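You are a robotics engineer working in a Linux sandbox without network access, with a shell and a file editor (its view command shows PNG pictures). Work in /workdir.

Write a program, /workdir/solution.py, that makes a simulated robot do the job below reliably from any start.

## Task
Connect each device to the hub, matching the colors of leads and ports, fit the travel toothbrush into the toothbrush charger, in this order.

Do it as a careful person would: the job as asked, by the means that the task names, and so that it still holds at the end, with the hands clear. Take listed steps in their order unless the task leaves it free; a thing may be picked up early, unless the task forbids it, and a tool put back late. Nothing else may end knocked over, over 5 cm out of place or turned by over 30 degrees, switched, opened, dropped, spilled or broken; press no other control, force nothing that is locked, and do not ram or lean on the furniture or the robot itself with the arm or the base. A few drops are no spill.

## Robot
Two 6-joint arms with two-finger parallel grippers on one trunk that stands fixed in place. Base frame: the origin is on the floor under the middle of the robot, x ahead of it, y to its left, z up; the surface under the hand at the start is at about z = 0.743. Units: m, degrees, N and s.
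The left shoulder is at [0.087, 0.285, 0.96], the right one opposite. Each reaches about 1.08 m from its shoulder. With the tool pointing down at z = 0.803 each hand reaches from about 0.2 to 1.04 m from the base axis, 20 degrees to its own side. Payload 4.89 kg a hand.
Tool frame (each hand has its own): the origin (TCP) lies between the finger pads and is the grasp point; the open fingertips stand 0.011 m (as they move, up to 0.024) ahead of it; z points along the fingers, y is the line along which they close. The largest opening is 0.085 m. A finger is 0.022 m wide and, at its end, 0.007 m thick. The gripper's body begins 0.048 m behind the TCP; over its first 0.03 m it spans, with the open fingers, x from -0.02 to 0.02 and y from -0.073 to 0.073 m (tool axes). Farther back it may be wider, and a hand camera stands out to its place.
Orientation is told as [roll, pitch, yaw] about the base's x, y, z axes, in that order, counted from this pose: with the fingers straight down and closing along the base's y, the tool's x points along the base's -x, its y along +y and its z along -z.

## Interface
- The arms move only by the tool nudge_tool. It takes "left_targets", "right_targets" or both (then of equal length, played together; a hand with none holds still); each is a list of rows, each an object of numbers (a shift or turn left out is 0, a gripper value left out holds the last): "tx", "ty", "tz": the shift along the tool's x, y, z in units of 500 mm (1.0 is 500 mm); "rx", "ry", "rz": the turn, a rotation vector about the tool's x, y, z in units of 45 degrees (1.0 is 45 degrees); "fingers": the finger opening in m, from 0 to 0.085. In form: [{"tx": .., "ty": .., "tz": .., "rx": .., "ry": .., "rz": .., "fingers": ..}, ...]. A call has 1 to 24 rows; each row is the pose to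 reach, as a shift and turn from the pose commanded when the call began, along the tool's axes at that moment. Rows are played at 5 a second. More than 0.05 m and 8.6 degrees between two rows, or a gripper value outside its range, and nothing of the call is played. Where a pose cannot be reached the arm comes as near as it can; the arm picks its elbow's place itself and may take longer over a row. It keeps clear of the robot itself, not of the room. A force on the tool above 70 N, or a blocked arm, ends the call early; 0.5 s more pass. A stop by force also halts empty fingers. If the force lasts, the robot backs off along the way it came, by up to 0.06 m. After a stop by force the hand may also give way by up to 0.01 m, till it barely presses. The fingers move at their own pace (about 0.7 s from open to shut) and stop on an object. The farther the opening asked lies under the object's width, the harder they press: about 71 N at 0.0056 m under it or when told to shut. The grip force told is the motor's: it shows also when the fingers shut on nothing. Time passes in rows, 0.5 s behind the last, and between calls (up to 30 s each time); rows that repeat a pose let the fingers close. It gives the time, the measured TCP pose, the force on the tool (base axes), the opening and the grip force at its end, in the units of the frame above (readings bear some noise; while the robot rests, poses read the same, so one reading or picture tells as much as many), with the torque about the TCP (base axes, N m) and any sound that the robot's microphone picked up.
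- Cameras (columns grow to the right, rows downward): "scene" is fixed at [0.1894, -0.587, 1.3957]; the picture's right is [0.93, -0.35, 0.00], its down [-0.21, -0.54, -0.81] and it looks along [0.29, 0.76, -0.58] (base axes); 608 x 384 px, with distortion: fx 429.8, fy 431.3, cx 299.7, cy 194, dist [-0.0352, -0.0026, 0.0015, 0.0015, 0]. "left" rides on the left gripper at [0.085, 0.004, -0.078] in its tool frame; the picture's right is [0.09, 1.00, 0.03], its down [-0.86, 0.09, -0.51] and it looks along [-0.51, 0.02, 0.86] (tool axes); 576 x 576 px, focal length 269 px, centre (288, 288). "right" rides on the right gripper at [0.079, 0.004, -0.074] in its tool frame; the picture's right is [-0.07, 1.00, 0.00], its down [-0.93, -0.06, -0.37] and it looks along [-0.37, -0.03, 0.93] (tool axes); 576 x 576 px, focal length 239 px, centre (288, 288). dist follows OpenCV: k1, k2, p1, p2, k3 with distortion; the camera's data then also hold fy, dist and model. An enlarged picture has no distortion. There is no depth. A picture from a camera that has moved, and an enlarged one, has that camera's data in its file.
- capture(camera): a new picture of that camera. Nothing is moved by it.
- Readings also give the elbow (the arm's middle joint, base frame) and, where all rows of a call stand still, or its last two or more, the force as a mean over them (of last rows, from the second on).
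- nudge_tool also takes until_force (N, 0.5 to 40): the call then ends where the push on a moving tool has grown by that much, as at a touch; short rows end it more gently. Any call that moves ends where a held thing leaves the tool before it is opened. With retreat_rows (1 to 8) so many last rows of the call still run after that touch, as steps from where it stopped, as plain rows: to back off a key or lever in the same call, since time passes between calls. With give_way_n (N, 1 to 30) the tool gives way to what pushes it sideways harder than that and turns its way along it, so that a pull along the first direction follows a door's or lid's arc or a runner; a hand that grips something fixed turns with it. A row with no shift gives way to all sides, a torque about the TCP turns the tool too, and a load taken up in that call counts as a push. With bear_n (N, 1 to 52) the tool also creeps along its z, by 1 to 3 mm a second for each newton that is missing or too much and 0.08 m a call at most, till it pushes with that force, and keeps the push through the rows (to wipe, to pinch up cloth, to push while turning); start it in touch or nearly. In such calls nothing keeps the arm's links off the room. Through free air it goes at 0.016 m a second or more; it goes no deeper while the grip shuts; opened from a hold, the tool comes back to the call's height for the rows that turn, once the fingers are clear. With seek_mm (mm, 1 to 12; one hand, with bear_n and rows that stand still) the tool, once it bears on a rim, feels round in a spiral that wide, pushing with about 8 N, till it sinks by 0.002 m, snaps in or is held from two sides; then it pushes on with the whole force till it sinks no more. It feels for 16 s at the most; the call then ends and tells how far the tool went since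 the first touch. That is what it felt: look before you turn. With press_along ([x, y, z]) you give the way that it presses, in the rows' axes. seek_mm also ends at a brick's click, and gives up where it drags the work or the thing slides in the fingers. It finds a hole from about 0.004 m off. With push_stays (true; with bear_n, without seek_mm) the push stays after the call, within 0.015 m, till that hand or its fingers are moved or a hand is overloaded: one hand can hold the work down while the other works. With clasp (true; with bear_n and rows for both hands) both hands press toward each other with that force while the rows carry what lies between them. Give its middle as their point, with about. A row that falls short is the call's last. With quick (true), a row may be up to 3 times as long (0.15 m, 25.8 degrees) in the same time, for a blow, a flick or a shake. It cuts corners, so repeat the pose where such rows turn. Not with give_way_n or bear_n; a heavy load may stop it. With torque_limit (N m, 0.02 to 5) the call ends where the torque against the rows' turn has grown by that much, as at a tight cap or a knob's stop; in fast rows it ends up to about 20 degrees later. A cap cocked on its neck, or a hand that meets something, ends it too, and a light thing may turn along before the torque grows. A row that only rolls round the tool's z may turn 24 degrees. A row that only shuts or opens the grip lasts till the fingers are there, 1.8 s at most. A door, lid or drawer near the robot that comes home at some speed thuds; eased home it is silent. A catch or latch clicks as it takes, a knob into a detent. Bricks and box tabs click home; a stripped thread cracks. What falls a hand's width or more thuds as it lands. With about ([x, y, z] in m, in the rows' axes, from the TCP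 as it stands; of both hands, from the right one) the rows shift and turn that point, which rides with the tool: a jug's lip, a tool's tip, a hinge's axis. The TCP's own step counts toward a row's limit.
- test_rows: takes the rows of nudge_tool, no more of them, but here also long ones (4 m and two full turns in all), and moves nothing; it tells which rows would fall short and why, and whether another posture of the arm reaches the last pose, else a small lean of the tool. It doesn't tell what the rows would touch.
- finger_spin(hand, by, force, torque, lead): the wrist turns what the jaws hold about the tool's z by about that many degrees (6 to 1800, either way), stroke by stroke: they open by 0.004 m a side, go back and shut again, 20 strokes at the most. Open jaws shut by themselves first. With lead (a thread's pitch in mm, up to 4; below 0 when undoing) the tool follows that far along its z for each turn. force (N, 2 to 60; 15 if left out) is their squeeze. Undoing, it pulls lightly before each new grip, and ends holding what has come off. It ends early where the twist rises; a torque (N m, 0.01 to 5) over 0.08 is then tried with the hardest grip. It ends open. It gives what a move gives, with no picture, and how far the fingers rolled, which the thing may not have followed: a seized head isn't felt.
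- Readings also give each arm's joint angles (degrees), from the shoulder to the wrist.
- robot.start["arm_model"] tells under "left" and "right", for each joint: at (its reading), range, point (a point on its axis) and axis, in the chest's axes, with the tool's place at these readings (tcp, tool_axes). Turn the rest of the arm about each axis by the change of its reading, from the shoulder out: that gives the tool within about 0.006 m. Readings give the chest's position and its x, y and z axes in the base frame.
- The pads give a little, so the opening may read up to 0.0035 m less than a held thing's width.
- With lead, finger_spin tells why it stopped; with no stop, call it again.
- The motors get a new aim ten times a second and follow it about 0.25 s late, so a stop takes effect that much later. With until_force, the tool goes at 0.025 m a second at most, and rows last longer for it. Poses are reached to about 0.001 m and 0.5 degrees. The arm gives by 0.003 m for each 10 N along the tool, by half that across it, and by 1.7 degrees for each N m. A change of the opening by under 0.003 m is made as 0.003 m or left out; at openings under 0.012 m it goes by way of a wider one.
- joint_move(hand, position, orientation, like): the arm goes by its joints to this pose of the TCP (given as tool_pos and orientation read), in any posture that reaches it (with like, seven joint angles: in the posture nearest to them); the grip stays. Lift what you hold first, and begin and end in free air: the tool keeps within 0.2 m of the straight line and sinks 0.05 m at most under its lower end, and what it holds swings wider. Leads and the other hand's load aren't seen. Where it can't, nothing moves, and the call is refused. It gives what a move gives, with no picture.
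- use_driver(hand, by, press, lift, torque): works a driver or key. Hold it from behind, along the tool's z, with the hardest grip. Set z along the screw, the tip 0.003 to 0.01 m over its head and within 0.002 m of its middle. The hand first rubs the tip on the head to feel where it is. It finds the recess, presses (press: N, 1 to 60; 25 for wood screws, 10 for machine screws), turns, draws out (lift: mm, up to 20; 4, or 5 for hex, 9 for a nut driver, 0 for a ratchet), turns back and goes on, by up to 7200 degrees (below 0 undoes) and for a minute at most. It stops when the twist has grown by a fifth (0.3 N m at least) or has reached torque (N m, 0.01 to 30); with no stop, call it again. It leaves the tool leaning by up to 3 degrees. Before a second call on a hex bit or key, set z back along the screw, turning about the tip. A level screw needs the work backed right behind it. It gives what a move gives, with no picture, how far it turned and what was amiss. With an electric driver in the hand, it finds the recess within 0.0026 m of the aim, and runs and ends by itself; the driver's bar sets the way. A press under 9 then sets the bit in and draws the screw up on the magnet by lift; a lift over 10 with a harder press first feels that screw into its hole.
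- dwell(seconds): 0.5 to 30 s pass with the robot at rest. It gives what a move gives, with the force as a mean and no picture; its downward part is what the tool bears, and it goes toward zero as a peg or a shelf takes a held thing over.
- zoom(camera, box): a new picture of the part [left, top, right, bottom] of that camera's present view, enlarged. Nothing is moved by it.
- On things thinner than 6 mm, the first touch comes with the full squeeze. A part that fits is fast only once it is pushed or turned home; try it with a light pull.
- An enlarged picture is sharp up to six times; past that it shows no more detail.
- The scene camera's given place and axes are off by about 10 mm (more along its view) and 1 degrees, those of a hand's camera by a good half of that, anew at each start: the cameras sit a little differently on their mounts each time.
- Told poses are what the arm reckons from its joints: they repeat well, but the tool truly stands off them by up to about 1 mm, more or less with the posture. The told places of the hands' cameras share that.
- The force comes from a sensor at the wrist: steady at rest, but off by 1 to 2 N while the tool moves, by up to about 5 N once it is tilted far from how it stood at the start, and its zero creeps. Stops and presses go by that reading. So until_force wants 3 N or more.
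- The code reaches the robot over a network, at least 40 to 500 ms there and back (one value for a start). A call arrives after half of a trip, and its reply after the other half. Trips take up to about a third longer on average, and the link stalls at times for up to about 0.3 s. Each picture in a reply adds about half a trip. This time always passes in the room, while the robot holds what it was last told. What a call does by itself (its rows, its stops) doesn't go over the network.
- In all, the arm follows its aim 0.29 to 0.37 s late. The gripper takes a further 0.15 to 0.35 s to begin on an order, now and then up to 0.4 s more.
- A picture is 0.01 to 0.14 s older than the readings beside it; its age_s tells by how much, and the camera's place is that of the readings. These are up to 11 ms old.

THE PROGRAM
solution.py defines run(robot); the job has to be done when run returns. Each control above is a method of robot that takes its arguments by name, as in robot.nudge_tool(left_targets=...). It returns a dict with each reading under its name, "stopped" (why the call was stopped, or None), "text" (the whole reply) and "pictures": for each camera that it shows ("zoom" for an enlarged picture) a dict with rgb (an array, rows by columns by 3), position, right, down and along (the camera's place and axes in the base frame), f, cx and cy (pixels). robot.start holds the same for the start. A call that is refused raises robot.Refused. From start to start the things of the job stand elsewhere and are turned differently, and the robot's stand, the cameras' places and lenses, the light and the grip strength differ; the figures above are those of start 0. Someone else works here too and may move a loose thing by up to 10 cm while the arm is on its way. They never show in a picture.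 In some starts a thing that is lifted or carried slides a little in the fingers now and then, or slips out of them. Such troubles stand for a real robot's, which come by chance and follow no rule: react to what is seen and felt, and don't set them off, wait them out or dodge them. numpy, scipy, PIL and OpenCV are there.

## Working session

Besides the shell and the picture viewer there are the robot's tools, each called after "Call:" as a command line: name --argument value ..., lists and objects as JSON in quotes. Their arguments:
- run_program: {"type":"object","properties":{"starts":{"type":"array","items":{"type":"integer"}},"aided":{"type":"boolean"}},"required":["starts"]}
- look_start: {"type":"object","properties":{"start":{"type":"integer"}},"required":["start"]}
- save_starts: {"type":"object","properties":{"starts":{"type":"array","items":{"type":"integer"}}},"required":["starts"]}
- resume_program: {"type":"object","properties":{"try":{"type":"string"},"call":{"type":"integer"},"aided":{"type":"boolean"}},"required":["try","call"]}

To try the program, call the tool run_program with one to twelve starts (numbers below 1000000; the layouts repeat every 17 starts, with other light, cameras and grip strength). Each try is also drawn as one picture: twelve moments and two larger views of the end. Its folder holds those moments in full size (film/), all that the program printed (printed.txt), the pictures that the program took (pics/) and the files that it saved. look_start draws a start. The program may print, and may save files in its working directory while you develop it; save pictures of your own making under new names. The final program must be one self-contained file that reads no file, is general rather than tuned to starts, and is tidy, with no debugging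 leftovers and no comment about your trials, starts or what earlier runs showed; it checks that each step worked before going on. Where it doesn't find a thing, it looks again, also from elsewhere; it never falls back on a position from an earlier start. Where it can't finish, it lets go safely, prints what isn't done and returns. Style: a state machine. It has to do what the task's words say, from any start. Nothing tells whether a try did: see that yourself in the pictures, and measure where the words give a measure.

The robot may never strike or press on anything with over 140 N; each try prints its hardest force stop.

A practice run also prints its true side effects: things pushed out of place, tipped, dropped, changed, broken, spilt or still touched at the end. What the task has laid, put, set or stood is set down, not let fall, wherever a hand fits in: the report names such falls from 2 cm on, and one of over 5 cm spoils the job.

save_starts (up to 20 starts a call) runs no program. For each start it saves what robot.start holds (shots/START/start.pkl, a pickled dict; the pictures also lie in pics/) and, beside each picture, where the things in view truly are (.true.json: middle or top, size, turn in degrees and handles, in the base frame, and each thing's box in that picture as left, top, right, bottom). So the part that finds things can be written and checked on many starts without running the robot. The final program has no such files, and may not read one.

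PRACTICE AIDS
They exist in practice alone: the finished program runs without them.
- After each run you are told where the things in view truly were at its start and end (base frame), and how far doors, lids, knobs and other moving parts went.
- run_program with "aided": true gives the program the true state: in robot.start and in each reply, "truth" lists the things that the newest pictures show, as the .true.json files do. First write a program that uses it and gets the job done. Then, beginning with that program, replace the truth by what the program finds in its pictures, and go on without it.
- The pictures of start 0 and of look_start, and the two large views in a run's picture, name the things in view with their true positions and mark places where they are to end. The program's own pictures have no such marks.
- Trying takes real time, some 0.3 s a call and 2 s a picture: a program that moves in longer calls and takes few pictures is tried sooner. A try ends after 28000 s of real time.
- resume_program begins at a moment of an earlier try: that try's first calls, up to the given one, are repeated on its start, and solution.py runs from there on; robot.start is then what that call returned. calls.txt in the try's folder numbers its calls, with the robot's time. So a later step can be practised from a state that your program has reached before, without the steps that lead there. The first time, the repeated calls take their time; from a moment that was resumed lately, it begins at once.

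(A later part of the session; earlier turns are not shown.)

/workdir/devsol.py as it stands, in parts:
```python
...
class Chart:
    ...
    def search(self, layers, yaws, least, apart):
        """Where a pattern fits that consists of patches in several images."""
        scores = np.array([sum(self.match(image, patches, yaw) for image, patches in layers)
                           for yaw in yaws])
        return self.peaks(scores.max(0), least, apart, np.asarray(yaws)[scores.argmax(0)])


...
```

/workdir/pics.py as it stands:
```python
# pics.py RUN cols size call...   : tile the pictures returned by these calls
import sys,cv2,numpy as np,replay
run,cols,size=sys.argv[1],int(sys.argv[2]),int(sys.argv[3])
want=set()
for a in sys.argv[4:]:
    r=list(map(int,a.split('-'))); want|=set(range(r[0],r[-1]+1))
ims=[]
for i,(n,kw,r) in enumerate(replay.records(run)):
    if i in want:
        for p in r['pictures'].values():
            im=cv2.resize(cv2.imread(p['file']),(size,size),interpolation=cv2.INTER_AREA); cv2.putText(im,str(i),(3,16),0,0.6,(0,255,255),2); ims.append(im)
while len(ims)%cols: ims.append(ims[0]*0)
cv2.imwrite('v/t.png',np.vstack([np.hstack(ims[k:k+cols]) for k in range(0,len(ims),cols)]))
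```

```bash
cd /workdir && sed -n 1,110p src/2_vision.py
```

```text
# ----------------------------------------------------------------------------------- vision

def camera_pose(picture):
    pose = np.eye(4)
    pose[:3] = np.stack([picture[key] for key in ("right", "down", "along", "position")], 1)
    return pose


def white_balanced(rgb):
    """The picture, scaled so that its near-grey parts become grey."""
    image = rgb.astype(np.float32)
    samples = image[::4, ::4].reshape(-1, 3)
    samples = samples[(samples.min(1) > 35) & (samples.max(1) < 250)]
    gain = np.ones(3, np.float32)
    for limit in (0.3, 0.18, 0.1):
        tinted = samples * gain
        grey = samples[np.ptp(tinted, axis=1) < limit * tinted.max(1)]
        if len(grey) > 100:
            gain = 1 / np.median(grey / grey.mean(1, keepdims=True), 0)
    return image * gain


def lookup(image, pixels):
    """Values of an image at (column, row) places; zero outside it."""
    rows_and_columns = [pixels[..., 1], pixels[..., 0]]
    return ndimage.map_coordinates(np.asarray(image, np.float32), rows_and_columns, order=1)


class View:
    """A picture from a hand's camera, with where each lead colour shows in it."""

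    def __init__(self, hand, picture):
        self.hand = hand
        self.told = camera_pose(picture)
        self.focal = picture["f"]
        self.centre = np.array([picture["cx"], picture["cy"]]) - 0.5
        self.rgb = cv2.GaussianBlur(white_balanced(picture["rgb"]), (0, 0), 0.8)
        self.grey = self.rgb.mean(2)
        red, green, blue = np.moveaxis(self.rgb, 2, 0)
        chroma = red - (green + blue) / 2 + 0.866j * (green - blue)
        self.tint, self.mask = {}, {}
        for colour, (hue, saturation) in COLOURS.items():
            off_hue = np.abs(wrap(np.angle(chroma, deg=True) - hue))
            tint = (np.abs(chroma) * np.clip((48 - off_hue) / 24, 0, 1)).astype(np.float32)
            self.tint[colour] = tint
            self.mask[colour] = tint > saturation * self.rgb.max(2) + 4

    @property
    def pose(self):
        return shifted(self.told @ self.hand.mount_error, self.hand.bias)

    @property
    def eye(self):
        return place(self.pose)

    def project(self, points, pose=None):
        local = to_local(self.pose if pose is None else pose, points)
        return self.centre + self.focal * local[..., :2] / np.maximum(local[..., 2:], 1e-3)

    def rays(self, pixels):
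        flat = (np.asarray(pixels, float) - self.centre) / self.focal
        return unit(np.concatenate([flat, np.ones_like(flat[..., :1])], -1) @ self.pose[:3, :3].T)

    def on_level(self, pixels, height):
        """Where the rays through pixels reach a height."""
        rays = self.rays(pixels)
        return self.eye + rays * (height - self.eye[2]) / rays[..., 2:]

    def pixel_size(self, point):
        return max(to_local(self.pose, point)[2], 0.02) / self.focal

    def frames(self, pixels, border=0):
        size = np.array(self.grey.shape[::-1])
        return np.all((pixels >= border) & (pixels <= size - 1 - border), axis=-1)

    def sample(self, image, points):
        return lookup(image, self.project(points))

    def paint(self, solids, grow=0):
        """Mask of the pixels covered by convex solids, each given by its points."""
        canvas = np.zeros(self.grey.shape, np.uint8)
        for points in solids:
            pixels = np.clip(self.project(points), -2e4, 2e4).round().astype(np.int32)
            cv2.fillConvexPoly(canvas, cv2.convexHull(pixels), 1)
        return cv2.dilate(canvas, disc(grow)) > 0


def disc(radius):
    size = 2 * int(round(radius)) + 1
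    return cv2.getStructuringElement(cv2.MORPH_ELLIPSE, (size, size))


def silhouette(points, eye):
    """Those points of a convex solid that outline it as seen from the eye, in order."""
    along = unit(points.mean(0) - eye)
    across = np.linalg.svd(along[None])[2][1:]
    flat = (points - eye) @ across.T / ((points - eye) @ along)[:, None]
    return points[cv2.convexHull((1e3 * flat).astype(np.float32), returnPoints=False).ravel()]


class Stripes:
    """The colour stripes on a front face, by their sideways places."""

    def __init__(self, places):
        self.places = places

    def outlines(self, eye):
        corners = np.array([(0, -1, -1), (0, 1, -1), (0, 1, 1), (0, -1, 1)]) * (0, *STRIPE_SIZE)
        return [(colour, corners / 2 + Y * y) for colour, y in self.places.items()]
```

```bash
cd /workdir && for s in 216 217 219 223; do echo "--- $s"; ./sb 022_start$s 7 3; done; grep -h " grip " runs/022_start2*/log.txt | grep -v "52.0" | awk '{for(i=1;i<=NF;i++) if($i=="cost") c=$(i+1); if (c>2.4) print FILENAME, $0}' | cut -c1-150 | head -40
```

```text
--- 216
[319] regauge [-0.5,0.1,-2.3] [0.0,1.1,-0.1] 0.5793
[321]    >> stopped in row 9 (right hand): force
[321]    lowered [-0.09,0.24,21.69] [0.8,0.2,-0.7]
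[323]    pushed [-0.3486,0.1485,-0.3714] [0.5,-0.5,6.1]
[324]    pushed [-0.3327,0.1484,-0.3571] [-0.8,-0.3,12.3]
[325]    pushed [0.1792,-0.1956,0.5858] [0.5,0.3,-0.3]
[341] port (orange round) [-1.0,-0.1,0.0] [0.5,0.4,-0.5] 0.9374 home ERR [2.2,-0.8,-0.6] -1 tilt 91
[341] !! SETBACK CHECK_PORTS the orange round plug has come out of its port
--- 217
[135]    pushed [0.3105,-0.3611,0.0877] [-0.4,0.3,-0.7]
[139] port (blue flat) [-0.0,0.1,-0.1] [-0.3,0.2,-0.3] 0.9495 home ERR [-0.1,-0.8,-0.2] 1
[150] inspect (green round) r <[651.2,-20.0,757.3] [-61.4,-2.8,1.7] sc 1.059 sup 0.89> ERR [0.2,-1.0,0.3] -0 tilt 87
[150] grip left [-10.1,0.0,20.5] [0.0,25.0,-0.0] open 0.01977 run -0.03396 direct True cost 4.712 gap 0.08929
[153] hover [0.8,-0.3,-0.9] [0.0,0.7,1.2] 0.9444
[156] carry route (0) gap 0.02079
[159]    >> stopped in row 12 (left hand): force
[160] !! SETBACK CARRY_PLUG the thing was held up on its way
--- 219
[136]    pushed [-3.55,-0.17,0.39] [-25.7,0.6,1.2]
[137]    pushed [-3.45,-0.14,0.6] [-34.5,1.5,1.7]
[138]    pushed [-1.3262,-0.1949,0.6612] [-36.8,-0.4,-1.2]
[139]    pushed [-1.1719,-0.2547,0.9011] [-52.7,3.4,1.3]
[140]    pushed [-0.9143,-0.1648,0.8839] [-52.2,1.5,-1.3]
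[141]    pushed [-0.6883,-0.2966,0.0173] [-2.8,-1.8,-1.4]
[145] port (blue flat) [-1.7,-0.2,-0.1] [0.2,-0.1,-0.4] 0.9515 home ERR [3.5,0.3,0.3] -0 tilt 88
[145] !! SETBACK PUSH_PLUG the blue flat plug does not sit right in its port
--- 223
[203]    pushed [0.1002,0.2293,0.5802] [-26.0,2.0,5.1]
[204]    pushed [0.1389,0.1654,0.7003] [-32.1,2.8,4.6]
[205]    pushed [0.8141,0.3205,0.7819] [-42.3,0.7,3.6]
[206]    pushed [0.9757,0.261,0.9662] [-51.6,1.2,4.1]
[207]    pushed [1.0401,0.3569,0.9472] [-51.9,1.0,4.0]
[208]    pushed [1.2059,0.1787,0.2479] [-0.6,0.8,2.2]
[212] port (green flat) [-0.9,-0.3,-0.0] [0.1,-0.0,0.2] 0.9505 home ERR [1.8,-0.4,-0.7] -1 tilt 89
[212] !! SETBACK PUSH_PLUG the green flat plug does not sit right in its port
- [220 541s] grip left [-10.1, 0.0, 21.6] ylr [-0.0, 25.0, 0.0] open 0.02446 run 0 direct True cost 5.8 gap 0.055
- [288 750s] grip right [-10.1, 20.0, 0.0] ylr [25.0, 0.0, -90.0] open 0.02396 run 0 direct False cost 6 gap 0.01053
- [315 829s] grip left [-10.1, 20.1, 0.0] ylr [25.0, 0.0, -90.0] open 0.02394 run 0 direct False cost 8 gap 0.009615
- [344 914s] grip right [-13.1, 20.0, 0.0] ylr [25.0, -0.0, -90.0] open 0.02398 run 0 direct False cost 6.5 gap 0.01077
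- [371 992s] grip right [-24.1, 20.1, 0.0] ylr [25.0, 0.0, -90.0] open 0.02393 run 0 direct False cost 9 gap 0.01929
- [429 1182s] grip left [-13.1, 20.0, 0.0] ylr [25.0, -0.0, -90.0] open 0.02396 run 0 direct False cost 8.5 gap 0.00903
- [458 1267s] grip left [-24.1, 20.0, 0.0] ylr [25.0, -0.0, -90.0] open 0.02397 run 0 direct False cost 11 gap 0.0171
- [487 1351s] grip right [-10.1, 20.0, 0.0] ylr [25.0, -0.0, -90.0] open 0.01799 run -0.018 direct False cost 8.5 gap 0.02109
- [515 1430s] grip right [-13.1, 20.1, -0.0] ylr [24.7, 0.0, -90.0] open 0.02397 run 0 direct False cost 10.49 gap 0.006227
- [542 1507s] grip left [-16.8, 19.5, 0.0] ylr [35.0, -0.0, -90.0] open 0.02401 run 0 direct False cost 16.97 gap 0.007952
- [209 566s] grip right [-10.2, 0.0, 24.4] ylr [-0.0, 25.0, 0.0] open 0.02866 run -0.018 direct True cost 4.057 gap 0.04539
- [259 707s] grip right [-13.1, 0.0, 20.9] ylr [0.0, 25.0, -0.0] open 0.02999 run -0.034 direct True cost 7.951 gap 0.07826
- [124 244s] grip left [-6.2, -0.0, 21.2] ylr [0.0, 15.0, -0.0] open 0.02468 run 0 direct False cost 7 gap 0.007024
- [210 513s] grip left [-0.9, 0.0, 20.1] ylr [-0.0, -5.0, 0.0] open 0.02462 run 0 direct True cost 4.067 gap 0.08983
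- [241 603s] grip left [-9.9, 0.0, 20.0] ylr [-0.0, 25.0, 0.0] open 0.02953 run 0.03574 direct True cost 5.422 gap 0.06222
- [150 348s] grip left [-10.1, 0.0, 20.5] ylr [0.0, 25.0, -0.0] open 0.01977 run -0.03396 direct True cost 4.712 gap 0.08929
- [146 325s] grip left [8.2, 0.0, 22.2] ylr [-0.0, -20.0, 0.0] open 0.02861 run 0 direct False cost 11 gap 0.121
- [212 494s] grip right [-6.2, 0.0, 20.8] ylr [-0.0, 15.0, 0.0] open 0.02527 run 0 direct False cost 7 gap 0.09731
- [181 437s] grip right [-10.1, 0.0, 22.0] ylr [-0.0, 25.0, 0.0] open 0.02387 run 0 direct True cost 20.22 gap 0.04567
- [156 323s] grip left [-10.1, 0.0, 21.2] ylr [-0.0, 25.0, 0.0] open 0.01933 run 0.02 direct True cost 3.556 gap 0.1048
- [257 599s] grip left [-10.1, 0.0, 21.8] ylr [-0.0, 25.0, 0.0] open 0.02768 run -0.034 direct True cost 6.612 gap 0.1207
```

```bash
cd /workdir && ./lg 022_start216 0 999 'survey|brush|hover|across|regauge|carry' | grep -A12 "orange round" | grep -E "port \(orange round|pushed|heard|PICK|grip" | head -40; echo; ./lg 022_start219 125 175 'survey|brush|hover|across|carry'; echo;  ./lg 022_start223 196 245 'survey|brush|hover|across|carry'
```

```text
[234] == PICK_PLUG (orange round)
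[241] grip left [-9.8,0.0,21.4] [-0.0,24.0,-0.0] open 0.02544 run 0 direct True cost 0 gap 0.002753
[256]    >> heard: snap
[256]    pushed [-1.38,0.41,1.71] [-14.4,2.1,5.0]
[257]    pushed [-1.26,0.57,1.84] [-27.5,1.0,4.8]
[258]    pushed [-1.3948,0.4288,1.4148] [-1.1,2.8,2.2]
[262] port (orange round) [-0.5,-0.2,0.0] [0.5,0.3,-0.5] 0.94 home ERR [2.2,-0.8,-0.6] -1 tilt 91
[268] == PICK_PLUG (blue round)
[274] grip right [-10.1,0.0,21.2] [-0.0,25.0,0.0] open 0.02537 run 0 direct True cost 0 gap 0.05727
[285]    >> heard: snap
[286]    pushed [1.1546,-0.2631,-0.0228] [-19.6,-5.9,3.2]
[287]    pushed [1.1768,-0.2808,-0.2159] [-2.9,-2.6,1.6]
[298] port (orange round) [-0.8,-0.2,0.0] [0.5,0.3,-0.5] 0.9406 home ERR [2.2,-0.8,-0.6] -1 tilt 91
[309] == PICK_BRUSH 
[309] grip right [-8.7,0.0,6.8] [0.0,52.0,0.0] open 0.05755 run 0 direct True cost 0.7333 gap 0.01255
[323]    pushed [-0.3486,0.1485,-0.3714] [0.5,-0.5,6.1]
[324]    pushed [-0.3327,0.1484,-0.3571] [-0.8,-0.3,12.3]
[341] port (orange round) [-1.0,-0.1,0.0] [0.5,0.4,-0.5] 0.9374 home ERR [2.2,-0.8,-0.6] -1 tilt 91
[352] == PICK_BRUSH 
[352] grip left [-8.7,0.0,6.8] [0.0,52.0,0.0] open 0.05752 run 0 direct True cost 0 gap 0.01377
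[379] == PICK_PLUG (orange round)
[385] grip left [-9.7,0.0,21.4] [-0.0,23.8,-0.0] open 0.02543 run 0 direct True cost 0 gap 0.01068
[393]    pushed [-0.9419,0.5312,0.7511] [-18.9,1.3,4.2]
[394]    pushed [-0.7663,0.5088,0.5016] [-26.8,3.9,5.3]
[395]    pushed [0.0997,0.3249,-0.3966] [-33.3,1.5,2.4]
[396]    pushed [3.52,0.38,-0.08] [-43.4,2.2,4.0]
[397]    pushed [3.56,0.38,0.06] [-53.1,1.9,5.0]
[398]    pushed [3.52,0.38,0.05] [-52.8,2.2,5.2]
[399]    pushed [3.43,0.59,-0.68] [-1.8,1.3,1.0]
[403] port (orange round) [-0.7,0.2,0.0] [0.3,0.5,-0.3] 0.949 home ERR [2.2,-0.8,-0.6] -1 tilt 91
[410] port (orange round) [-0.8,-0.1,0.0] [0.2,0.4,-0.2] 0.9372 home ERR [2.2,-0.8,-0.6] -1 tilt 91
[421] == PICK_BRUSH 
[421] grip left [-8.7,0.0,6.8] [0.0,52.0,0.0] open 0.05747 run 0 direct True cost 0.5011 gap 0.01159
[435]    pushed [-0.2312,0.0343,-0.8753] [-3.1,3.3,7.1]
[436]    pushed [-0.5935,0.0451,-1.03] [-2.3,3.4,15.3]
[452] port (orange round) [-0.6,-0.4,0.0] [0.3,0.4,-0.3] 0.9361 home ERR [2.2,-0.8,-0.6] -1 tilt 91

[132] regauge [1.8,-0.1,-0.4] [0.1,2.0,1.3] 0.8284
[134]    >> stopped in row 11 (left hand): force
[135]    pushed [-4.03,-0.03,0.2] [-19.5,0.3,0.5]
[136]    pushed [-3.55,-0.17,0.39] [-25.7,0.6,1.2]
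[137]    pushed [-3.45,-0.14,0.6] [-34.5,1.5,1.7]
[138]    pushed [-1.3262,-0.1949,0.6612] [-36.8,-0.4,-1.2]
[139]    pushed [-1.1719,-0.2547,0.9011] [-52.7,3.4,1.3]
[140]    pushed [-0.9143,-0.1648,0.8839] [-52.2,1.5,-1.3]
[141]    pushed [-0.6883,-0.2966,0.0173] [-2.8,-1.8,-1.4]
[145] port (blue flat) [-1.7,-0.2,-0.1] [0.2,-0.1,-0.4] 0.9515 home ERR [3.5,0.3,0.3] -0 tilt 88
[145] !! SETBACK PUSH_PLUG the blue flat plug does not sit right in its port
[157] == PICK_PLUG (green round)
[163] inspect (green round) r <[634.1,102.4,753.4] [6.6,-0.3,1.7] sc 1.005 sup 0.85> ERR [1.1,0.4,0.4] -0
[163] grip left [-10.1,-0.0,21.8] [-0.0,25.0,-0.0] open 0.02507 run 0 direct True cost 0 gap 0.01047
[172] regauge [0.6,0.1,0.2] [-0.4,1.4,-0.1] 0.6927
[174]    >> stopped in row 10 (left hand): force
[175]    pushed [-4.91,0.09,0.7] [-20.5,-0.4,3.3]

[199] regauge [2.8,-0.3,-0.2] [-0.0,2.0,-0.9] 0.8377
[201]    >> stopped in row 9 (left hand): force
[202]    pushed [-3.66,-0.06,0.56] [-18.0,2.5,3.8]
[203]    pushed [0.1002,0.2293,0.5802] [-26.0,2.0,5.1]
[204]    pushed [0.1389,0.1654,0.7003] [-32.1,2.8,4.6]
[205]    pushed [0.8141,0.3205,0.7819] [-42.3,0.7,3.6]
[206]    pushed [0.9757,0.261,0.9662] [-51.6,1.2,4.1]
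[207]    pushed [1.0401,0.3569,0.9472] [-51.9,1.0,4.0]
[208]    pushed [1.2059,0.1787,0.2479] [-0.6,0.8,2.2]
[212] port (green flat) [-0.9,-0.3,-0.0] [0.1,-0.0,0.2] 0.9505 home ERR [1.8,-0.4,-0.7] -1 tilt 89
[212] !! SETBACK PUSH_PLUG the green flat plug does not sit right in its port
[224] == PICK_PLUG (green flat)
[230] inspect (green flat) f <[705.7,22.3,773.7] [2.6,-1.6,2.4] sc 0.917 sup 0.90> ERR [0.7,-0.7,0.7] -0 tilt 89
[230] grip left [-10.1,0.0,21.7] [-0.0,25.0,0.0] open 0.02759 run 0 direct True cost 0 gap 0.009005
[237]    >> stopped in row 4 (left hand): force
[238]    pushed [-0.6828,0.6149,1.295] [-19.6,8.0,6.9]
[239]    >> heard: snap
[239]    pushed [-0.7249,0.7533,1.3287] [-24.3,5.7,5.6]
[240]    pushed [-0.59,0.76,1.52] [-35.6,7.1,6.6]
[241]    pushed [-0.604,0.6033,1.0647] [0.6,4.4,4.4]
[245] port (green flat) [-0.8,-0.6,-0.1] [-0.0,0.6,-0.0] 0.9572 home ERR [0.8,-0.4,0.3] 0 tilt 91
```

```bash
cd /workdir && grep -l "cost 20.22" runs/022*/log.txt; python3 pics.py 022_start217 4 400 140-153 | head; cp v/t.png v/a.png; python3 pics.py 022_start212 4 400 388-391 419-423 577-582; python3 -c "
import cv2,numpy as np
a=cv2.imread('v/a.png');b=cv2.imread('v/t.png');cv2.imwrite('v/t.png',np.vstack([a,b[:800]]))"
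```

```text
runs/022_start221/log.txt
```

View /workdir/v/t.png

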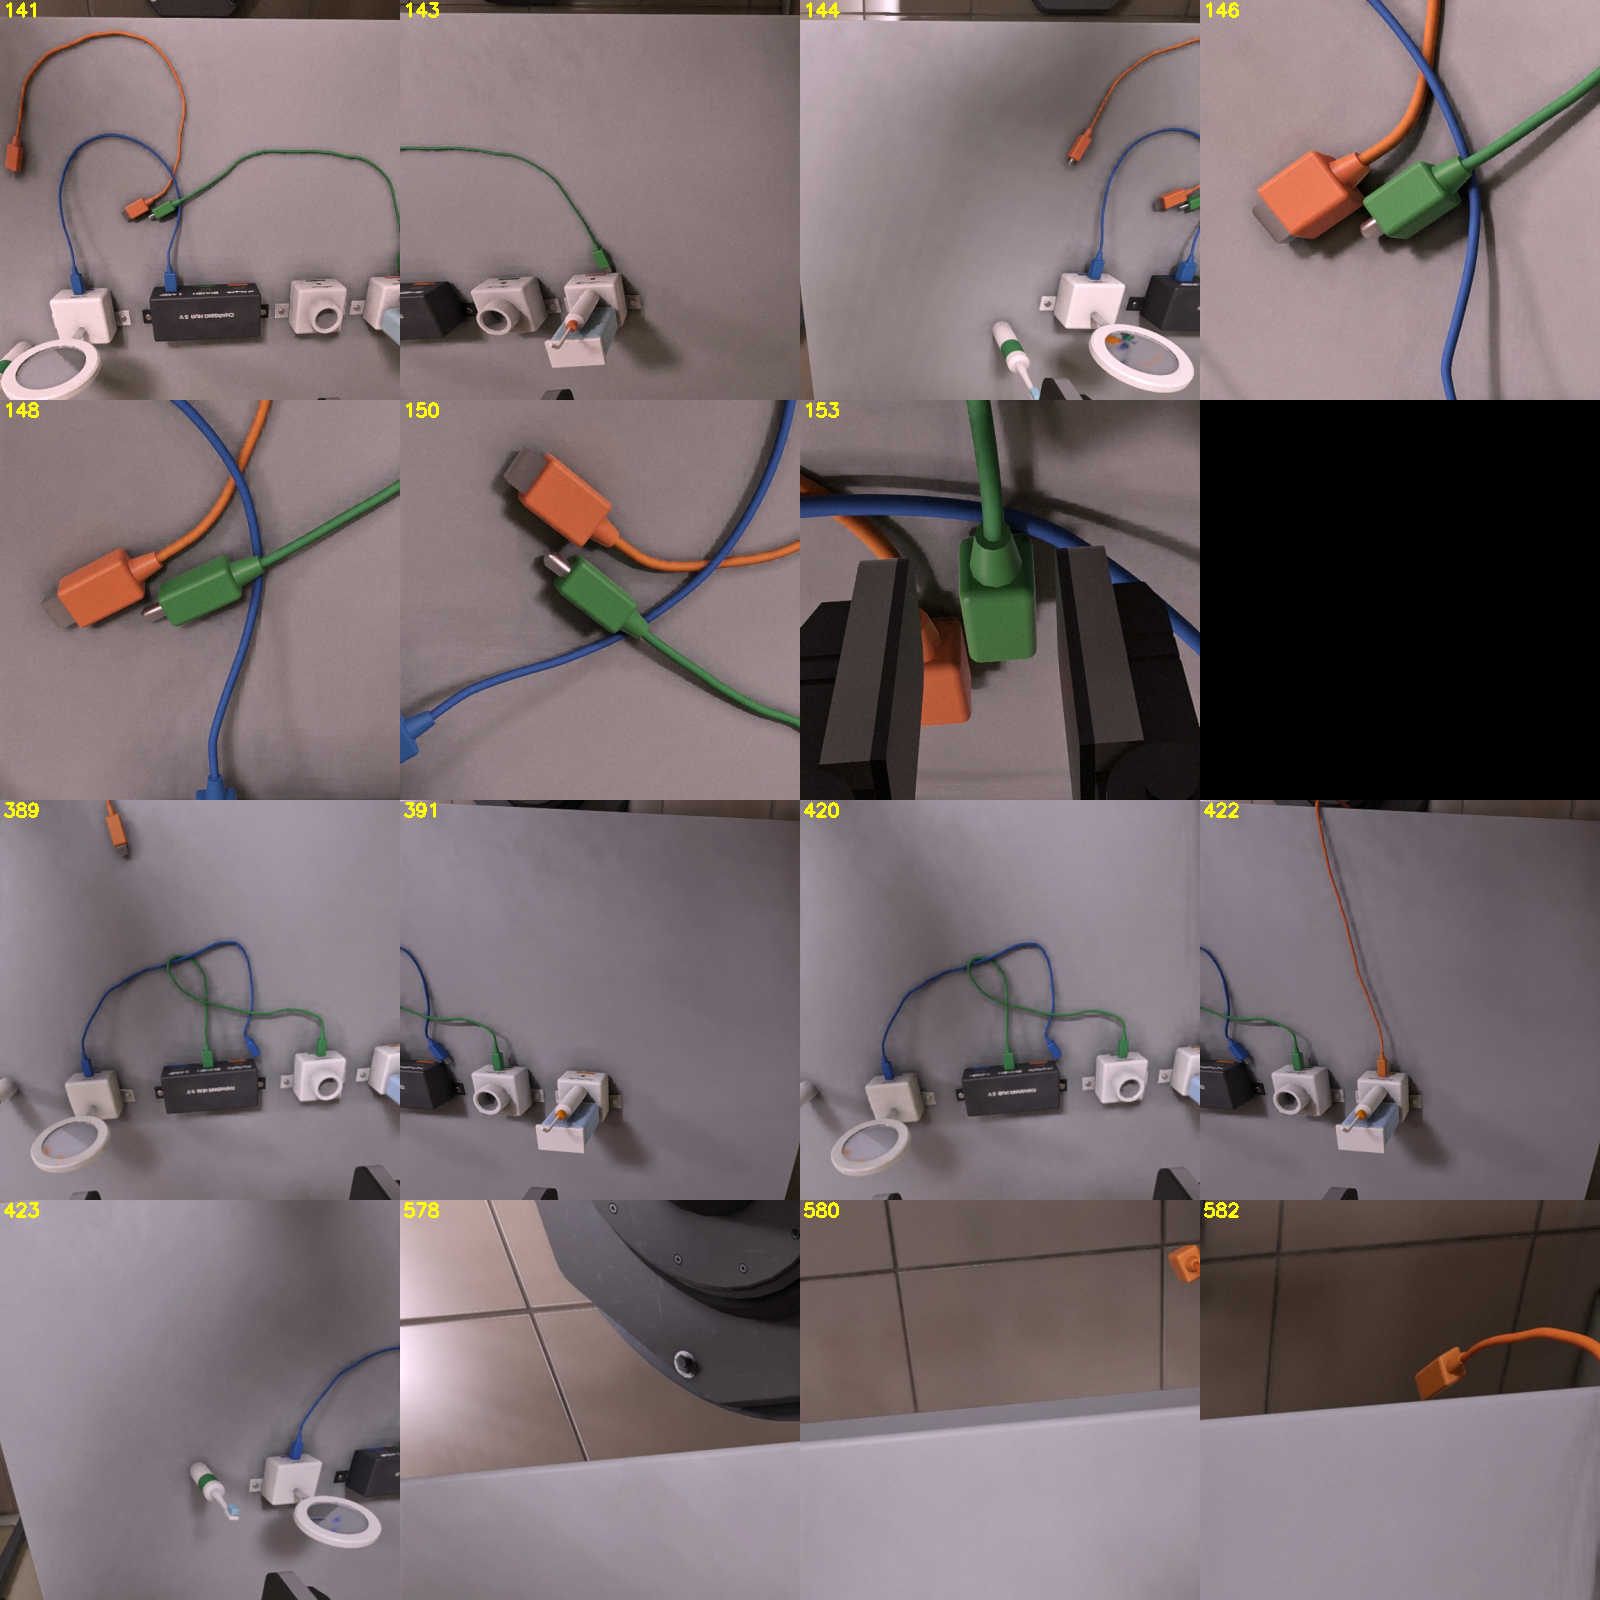

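```bash
cd /workdir && cat > t19.py <<'E'
import glob,re,numpy as np
rows=[]
for f in sorted(glob.glob('runs/0[12]*/log.txt')):
    if f[5:8] not in('014','015','016','019','021','022'): continue
    snap=False; pushing=False; ever={}
    for l in open(f):
        if '== PUSH_PLUG' in l: pushing=True; snap=False
        if 'heard' in l and ('snap' in l or 'click' in l): snap=True
        m=re.search(r'port \((\w+),? (\w+)\) \[([-\d.e]+).*\] ([\d.]+) home ERR \[([-\d.]+)',l)
        if m:
            key=m[1][0]+m[2][0]
            if pushing: ever[key]=ever.get(key,False) or snap
            rows.append((f[5:-8],key,pushing,snap if pushing else None,ever.get(key),float(m[3]),float(m[5]))); pushing=False
first=[r for r in rows if r[2]]
print(len(first),'pushes; no snap:')
for r in first:
    if not r[3]: print(r,'later',[(x[3],x[5],x[6]) for x in rows if x[:2]==r[:2]])
g=np.array([r[5] for r in rows if r[4]]); print(len(g),np.percentile(g,[0,0.5,1,2,5,50,95,100]))
print([r for r in rows if r[4] and r[5]<-0.85])
E
python3 t19.py
```

```text
340 pushes; no snap:
('014_start0', 'bf', True, False, True, 0.3, 1.1) later [(True, 0.2, 1.1), (None, -1.6, 2.1), (False, 0.3, 1.1), (None, 0.4, 1.1), (None, 0.4, 1.1)]
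('014_start16', 'gr', True, False, True, 0.1, 1.3) later [(True, -1.0, 2.3), (False, 0.1, 1.3), (None, -0.2, 1.3), (None, -0.1, 1.3)]
('014_start7', 'of', True, False, True, -0.1, 1.8) later [(True, -1.3, 2.8), (False, -0.1, 1.8), (None, -0.2, 1.8), (None, -0.2, 1.8)]
('014_start7', 'bf', True, False, True, -0.8, 2.6) later [(True, -1.3, 3.6), (False, -0.8, 2.6), (False, -0.5, 2.6), (None, -0.4, 2.6), (None, -0.3, 2.6)]
('014_start7', 'bf', True, False, True, -0.5, 2.6) later [(True, -1.3, 3.6), (False, -0.8, 2.6), (False, -0.5, 2.6), (None, -0.4, 2.6), (None, -0.3, 2.6)]
('016_start23', 'br', True, False, True, -0.1, -0.2) later [(True, 0.0, -0.2), (None, 0.0, -0.2), (None, -0.8, 0.8), (False, -0.1, -0.2), (None, 0.1, -0.2), (None, 0.0, -0.2), (None, 0.0, -0.2)]
('016_start31', 'of', True, False, False, -3.7, 11.5) later [(False, -3.7, 11.5), (True, 0.3, 0.5), (None, 0.3, 0.5), (None, 0.3, 0.5), (None, 0.5, 0.5), (None, 0.4, 0.5), (None, 0.3, 0.5), (None, 0.3, 0.5), (None, 0.3, 0.5)]
('019_start25', 'br', True, False, True, -0.6, -1.3) later [(True, -0.5, -1.3), (None, -0.4, -1.3), (None, -1.4, -1.3), (False, -0.6, -1.3), (None, -0.4, -1.3), (None, -0.8, -1.3), (None, -0.7, -1.3)]
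('019_start31', 'gr', True, False, True, -0.3, 0.0) later [(True, -0.1, 0.0), (None, 0.1, 0.0), (None, -0.6, 1.0), (None, -0.7, 1.0), (None, -0.8, 1.0), (False, -0.3, 0.0), (None, -0.3, 0.0)]
('019_start38', 'br', True, False, True, -0.5, 1.1) later [(True, -0.4, 0.1), (None, -0.2, 0.1), (None, -1.1, 1.1), (False, -0.5, 1.1), (None, -0.8, 1.1), (None, -0.8, 1.1)]
('019_start43', 'gr', True, False, True, -0.0, 0.5) later [(True, 0.1, 1.5), (None, -0.1, 1.5), (None, -0.8, 1.5), (None, -0.7, 1.5), (None, -0.3, 1.5), (None, -1.0, 1.5), (False, -0.0, 0.5), (None, 0.1, 0.5)]
('021_start202', 'gr', True, False, False, -2.9, 3.8) later [(False, -2.9, 3.8), (True, -0.0, 0.8), (None, -0.3, 0.8), (None, -0.2, 0.8), (None, -0.0, 0.8)]
('021_start204', 'gr', True, False, False, -3.0, 3.6) later [(False, -3.0, 3.6), (True, -0.0, -0.4), (None, 0.2, -0.4), (None, 0.2, -0.4)]
('021_start205', 'bf', True, False, False, -3.5, 15.0) later [(False, -3.5, 15.0), (True, 0.4, 1.0), (None, 0.6, 1.0), (None, 0.6, 1.0)]
('021_start209', 'bf', True, False, False, -4.4, 5.6) later [(False, -4.4, 5.6), (True, 0.5, 0.6), (None, 0.4, 0.6), (None, 0.4, 0.6)]
('021_start209', 'of', True, False, False, -2.8, 3.4) later [(False, -2.8, 3.4), (True, 0.4, 0.4), (None, 0.3, 0.4), (None, 0.3, 0.4)]
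('022_start216', 'or', True, False, True, -0.7, 2.2) later [(True, -0.5, 2.2), (None, -0.8, 2.2), (None, -1.0, 2.2), (False, -0.7, 2.2), (None, -0.8, 2.2), (None, -0.6, 2.2)]
('022_start219', 'bf', True, False, False, -1.7, 3.5) later [(False, -1.7, 3.5), (True, -0.2, 1.5), (None, 0.3, 1.5), (None, 0.0, 1.5)]
('022_start223', 'gf', True, False, False, -0.9, 1.8) later [(False, -0.9, 1.8), (True, -0.8, 0.8), (None, -0.7, 0.8), (None, -0.8, 0.8)]
1326 [-1.6 -1.  -0.8 -0.7 -0.4  0.1  0.6  1.1]
[('014_start0', 'bf', False, None, True, -1.6, 2.1), ('014_start16', 'gr', True, True, True, -1.0, 2.3), ('014_start7', 'of', True, True, True, -1.3, 2.8), ('014_start7', 'bf', True, True, True, -1.3, 3.6), ('019_start25', 'br', False, None, True, -1.4, -1.3), ('019_start38', 'br', False, None, True, -1.1, 1.1), ('019_start43', 'gr', False, None, True, -1.0, 1.5), ('022_start216', 'or', False, None, True, -1.0, 2.2)]
```

```bash
cd /workdir && sed -n 110,308p src/2_vision.py; cat ed.py inject_drop.py; sed -n 1,80p dev_head.py
```

```text
class PlugShape:
    """The coloured part of a plug: a rounded body, a strain relief and the start of the cord."""

    def __init__(self, colour, kind):
        self.colour, self.kind = colour, kind
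        radius = 0.002
        half = np.array([PLUG_LENGTH, PLUG_WIDTH[kind], PLUG_HEIGHT]) / 2 - radius
        rounding = unit(lattice(*[(0, 1, 2)] * 3).reshape(-1, 3)[1:]) * radius
        signs = lattice(*[(-1, 1)] * 3).reshape(-1, 1, 3)
        ring = np.roll(direction(np.arange(0, 360, 15)), 1, axis=1)
        self.solids = [
            (signs * (half + rounding)).reshape(-1, 3),
            np.vstack([ring * 0.0044 - X * PLUG_LENGTH / 2, ring * 0.0027 - X * PLUG_TAIL]),
        ]
        self.stub = np.vstack([ring * 0.002 - X * PLUG_TAIL, ring * 0.0035 - X * 0.034])

    def outlines(self, eye):
        found = [(self.colour, silhouette(solid, eye)) for solid in self.solids]
        return found + [(None, silhouette(self.stub, eye))]


class BandShape:
    """The coloured band of the toothbrush, whose z points from its foot to its head."""

    def outlines(self, eye):
        spread = np.degrees(np.arccos(min(BRUSH_RADIUS / max(length(eye[:2]), 1e-6), 0.99)))
        arc = BRUSH_RADIUS * direction(bearing(eye) + np.linspace(-spread, spread, 19))
        half = Z * BAND_LENGTH / 2
        return [(BRUSH_COLOUR, np.vstack([arc - half, arc[::-1] + half]))]


@dataclass
class Body:
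    """A shape at a pose; support is the share of its outline that the pictures confirmed."""
    shape: object
    pose: np.ndarray
    scale: float = 1.0
    support: float = 0.0

    def point(self, local):
        return to_world(self.pose, np.multiply(local, self.scale))


@dataclass
class Sighting:
    """Points of a shape and the picture edges, by place and normal, on which they should lie."""
    view: View
    points: np.ndarray
    pixels: np.ndarray
    normals: np.ndarray


def outline_samples(body, view, screens):
    """For each outline of a body: its colour, visible points on it, their pixels and normals."""
    outlines = body.shape.outlines(to_local(body.pose, view.eye) / body.scale)
    polygons = [view.project(body.point(loop)).astype(np.float32) for _, loop in outlines]
    for (colour, loop), polygon in zip(outlines, polygons):
        if colour is None:
            continue
        points = resample(np.vstack([loop, loop[:1]]), 1 + int(
            length(loop - np.roll(loop, 1, 0)).sum() / 0.0012))[:-1]
        pixels = view.project(body.point(points))
        tangents = unit(np.roll(pixels, -1, 0) - np.roll(pixels, 1, 0))
        normals = tangents[:, ::-1] * (1, -1) * np.sign(cv2.contourArea(polygon, oriented=True))
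        keep = view.frames(pixels, 4) & ~hidden(screens, body.point(points), view.eye)
        for other in polygons:
            if other is not polygon:
                keep &= [cv2.pointPolygonTest(other, tuple(p), True) < -2 for p in pixels]
        if keep.any():
            yield colour, points[keep], pixels[keep], normals[keep]


def edge_offsets(view, colour, pixels, normals, reach):
    """How far along each normal the colour ends, in pixels; NaN where it does not."""
    steps = np.arange(-np.ceil(reach) - 4, np.ceil(reach) + 4.1, 0.5)
    probes = pixels[:, None] + steps[:, None] * normals[:, None]
    inside = lookup(view.mask[colour], probes) > 0.5
    ends = inside[:, :-1] & ~inside[:, 1:] & (np.abs(steps[:-1]) <= reach + 1)
    nearest = np.where(ends, np.abs(steps[:-1]), np.inf).argmin(1)
    window = np.clip(nearest[:, None] + np.arange(-7, 6), 0, len(steps) - 1)
    tint = np.take_along_axis(lookup(view.tint[colour], probes), window, 1)
    fall = np.maximum(-np.diff(tint, axis=1), 0) ** 2 + 1e-9
    offsets = (fall * (steps[window[:, :-1]] + 0.25)).sum(1) / fall.sum(1)
    return np.where(ends.any(1), offsets, np.nan)


def sight_edges(body, views, reach, screens=()):
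    """Edges found within reach of a body's outline, and the share that lies right on it."""
    sightings, agreement = [], [np.zeros(1)]
    for view in views:
        size = view.pixel_size(place(body.pose))
        for colour, points, pixels, normals in outline_samples(body, view, screens):
            offsets = edge_offsets(view, colour, pixels, normals, reach / size)
            found = np.isfinite(offsets)
            edges = pixels + offsets[:, None] * normals
            sightings.append(Sighting(view, points[found], edges[found], normals[found]))
            tolerance = max(0.0007 / size, 1.5)
            agreement.append(np.nan_to_num(np.exp(-(offsets / tolerance) ** 2)))
    return sightings, float(np.concatenate(agreement).mean())


def varied(body, change):
    return replace(body, pose=body.pose @ small_motion(change), scale=body.scale * (1 + change[6]))


def adjust(body, sightings, spread, softness, change=None):
    """Robust least squares for the change of a body that explains the sightings.

    spread is the prior's deviation for shift (3), turn (3) and scale; six more values let the
    camera's place and turn on its mount change as well.
    """
    spread = np.asarray(spread, float)
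    sizes = [s.view.pixel_size(place(body.pose)) / softness for s in sightings]
    poses = [s.view.pose for s in sightings]

    def misses(values):
        values = values * spread
        moved = varied(body, values)
        mount = small_motion(values[7:]) if len(values) > 7 else np.eye(4)
        return np.concatenate([np.zeros(1)] + [
            size * ((s.view.project(moved.point(s.points), pose @ mount) - s.pixels)
                    * s.normals).sum(1)
            for s, pose, size in zip(sightings, poses, sizes)])

    identity = np.eye(len(spread))
    values = np.zeros(len(spread)) if change is None else change / spread
    for _ in range(2):
        miss = misses(values)
        slope = np.stack([(misses(values + 1e-3 * e) - miss) / 1e-3 for e in identity], 1)
        step = np.zeros(len(spread))
        for _ in range(8):
            weighted = slope.T * 0.5 / (1 + (miss + slope @ step) ** 2)
            step = -np.linalg.solve(weighted @ slope + identity, weighted @ miss + values)
        values = values + step
    return values * spread


def fit(body, views, spread, reaches=(0.005, 0.003, 0.0015, 0.001), screens=()):
    """Move a body until its outline lies on the colour edges in the views."""
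    change, fitted = None, body
    for reach in reaches:
        sightings, _ = sight_edges(fitted, views, reach, screens)
        change = adjust(body, sightings, spread, reach / 5, change)
        fitted = varied(body, change)
    DEBUG.fit(fitted, views, screens)
    return replace(fitted, support=sight_edges(fitted, views, 0.0015, screens)[1])


def best_supported(bodies):
    return max(bodies, key=lambda body: body.support)



class Chart:
    """A level grid of points on which pictures are laid out flat and searched for patterns."""

    def __init__(self, pose, xs, ys, cell):
        self.pose, self.cell = pose @ frame((xs[0], ys[0], 0)), cell
        self.points = to_world(pose, lattice(np.arange(*xs, cell), np.arange(*ys, cell), 0))

    def read(self, image, points):
        return lookup(image, to_local(self.pose, points)[..., 1::-1] / self.cell)

    def match(self, image, patches, yaw):
        """Weighted sum of an image's means over rectangles (x range, y range, weight)."""
        reach = max(np.hypot(np.abs(xs).max(), np.abs(ys).max()) for xs, ys, _ in patches)
        steps = self.cell * np.arange(-np.ceil(reach / self.cell), np.ceil(reach / self.cell) + 1)
        x, y, _ = np.moveaxis(to_local(frame(yaw=yaw), lattice(steps, steps, 0)), 2, 0)
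        kernel = np.zeros(x.shape, np.float32)
        for xs, ys, weight in patches:
            depth = np.min([x - xs[0], xs[1] - x, y - ys[0], ys[1] - y], 0)
            cover = np.clip(depth / self.cell + 0.5, 0, 1)
            kernel += weight * cover / cover.sum()
        return cv2.filter2D(image.astype(np.float32), -1, kernel, borderType=cv2.BORDER_CONSTANT)

    def peaks(self, scores, least, apart, yaws=0.0):
        """Scores and poses of the highest points that lie apart, best first."""
        scores, yaws, found = scores.copy(), np.broadcast_to(yaws, scores.shape), []
        while scores.max() > least and len(found) < 8:
            index = np.unravel_index(scores.argmax(), scores.shape)
            pose = frame(self.points[index], angles(self.pose)[0] + yaws[index])
            found.append(Match(float(scores[index]), pose))
            scores[length(self.points - self.points[index]) < apart] = least
        return found

    def search(self, layers, yaws, least, apart):
        """Where a pattern fits that consists of patches in several images."""
        scores = np.array([sum(self.match(image, patches, yaw) for image, patches in layers)
                           for yaw in yaws])
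        return self.peaks(scores.max(0), least, apart, np.asarray(yaws)[scores.argmax(0)])


@dataclass(order=True)
class Match:
    score: float
    pose: np.ndarray = field(compare=False)

def sub(f,a,b):
    f=f if '/' in f or f.endswith('.py') else __import__('glob').glob(f'src/{f}_*.py')[0]
    s=open(f).read(); assert s.count(a)==1,(f,s.count(a),a); open(f,'w').write(s.replace(a,b))
def between(f,a,z,b):
    f=f if '/' in f or f.endswith('.py') else __import__('glob').glob(f'src/{f}_*.py')[0]
    s=open(f).read(); assert s.count(a)==1,(f,s.count(a),a); i=s.index(a); j=s.index(z,i+len(a)) if z else len(s); open(f,'w').write(s[:i]+b+s[j:])

_carry = carry
_state = {}
def carry(grip, poses, step=SLOW, limit=TUG_LIMIT):
    job = DEBUG.things['job']
    if not _state:
        rng = np.random.default_rng(int(job.scene.hub.pose[0, 3] * 1e5))
        _state.update(rng=rng, n=0, plugs=set(rng.choice(7, 2, replace=False)), brush=2)
    rng, drop = _state['rng'], False
    if step == SLOW and job.key == BRUSH and not job.scene.loose and _state['brush']:
        _state['brush'] -= 1; drop = True
    if step == SLOW and job.key != BRUSH:
        drop = _state['n'] in _state['plugs']; _state['n'] += 1
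    if not drop: return _carry(grip, poses, step, limit)
    hand = grip.hand
    path = hand.path([hand.pose] + [p @ grip.relation for p in poses], step)
    path = path[:max(3, int(len(path) * rng.uniform(0.15, 1)))]
    for chunk in np.array_split(path, np.ceil(len(path) / 23)):
        if not hand.play(inverse(hand.pose) @ chunk, until_force=limit): break
    DEBUG('INJECT drop', job.key)
    hand.grip(grip.opening); hand.squeeze()
    raise Setback('injected drop')
import json as _json, time as _time, traceback as _tb
import numpy as _np
class _Debug:
    things = {}
    truth = {}
    n = 0
    t = 0
    def fmt(s, x):
        if hasattr(x, 'support'):
            return f"<{s.fmt(x.pose)} sc {x.scale:.3f} sup {x.support:.2f}>"
        if isinstance(x, _np.ndarray) and x.shape == (4, 4):
            return f"{_np.round(x[:3,3]*1e3,1).tolist()} ylr {_np.round(angles(x),1).tolist()}"
        if isinstance(x, _np.ndarray): return str(_np.round(x.astype(float), 2 if _np.abs(x).max(initial=0) > 1.5 else 4).tolist())
        if isinstance(x, dict): return '{' + ', '.join(f"{s.fmt(k)}: {s.fmt(v)}" for k, v in x.items()) + '}'
        if isinstance(x, (list, tuple)): return '(' + ' '.join(s.fmt(v) for v in x) + ')'
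        if isinstance(x, (float, _np.floating)): return f"{x:.4g}"
        return str(x)
    out = None
    def __call__(s, *a): print(f"[{s.n} {s.t:.0f}s]", *[s.fmt(x) for x in a], flush=True, file=s.out)
    fits = []
    keep = False
    def fit(s, body, views, screens):
        if s.keep: s.fits.append((s.n, body, views, screens))
    def survey(s, scene, views):
        s('survey', {k[0][0] + k[1][0]: (round(p.support, 2), s.true(k, p)[4:].replace(' tilt 90', '')) for k, p in scene.plugs.items() if k not in scene.seated}, 'missing', [k for k in PLUGS if k not in scene.plugs], {c[0]: round(float(length(_np.diff(l, axis=0)).sum()), 2) for c, l in scene.cords.items()})
    def watch(s, **k): s.things.update(k)
    def true(s, name, body):
        t = s.truth.get(name if isinstance(name, str) else ' '.join(name) + ' plug')
        if not t: return ''
        c = body.point((0, 0, BRUSH_LENGTH / 2 - BAND_HEIGHT)) if isinstance(name, str) else body.pose[:3, 3]
        return f"ERR {_np.round((c - t['centre'])*1e3,1).tolist()} {wrap(angles(body.pose)[0]-t['yaw']-90):.0f} tilt {t['tilt']}"
DEBUG = _Debug()
```

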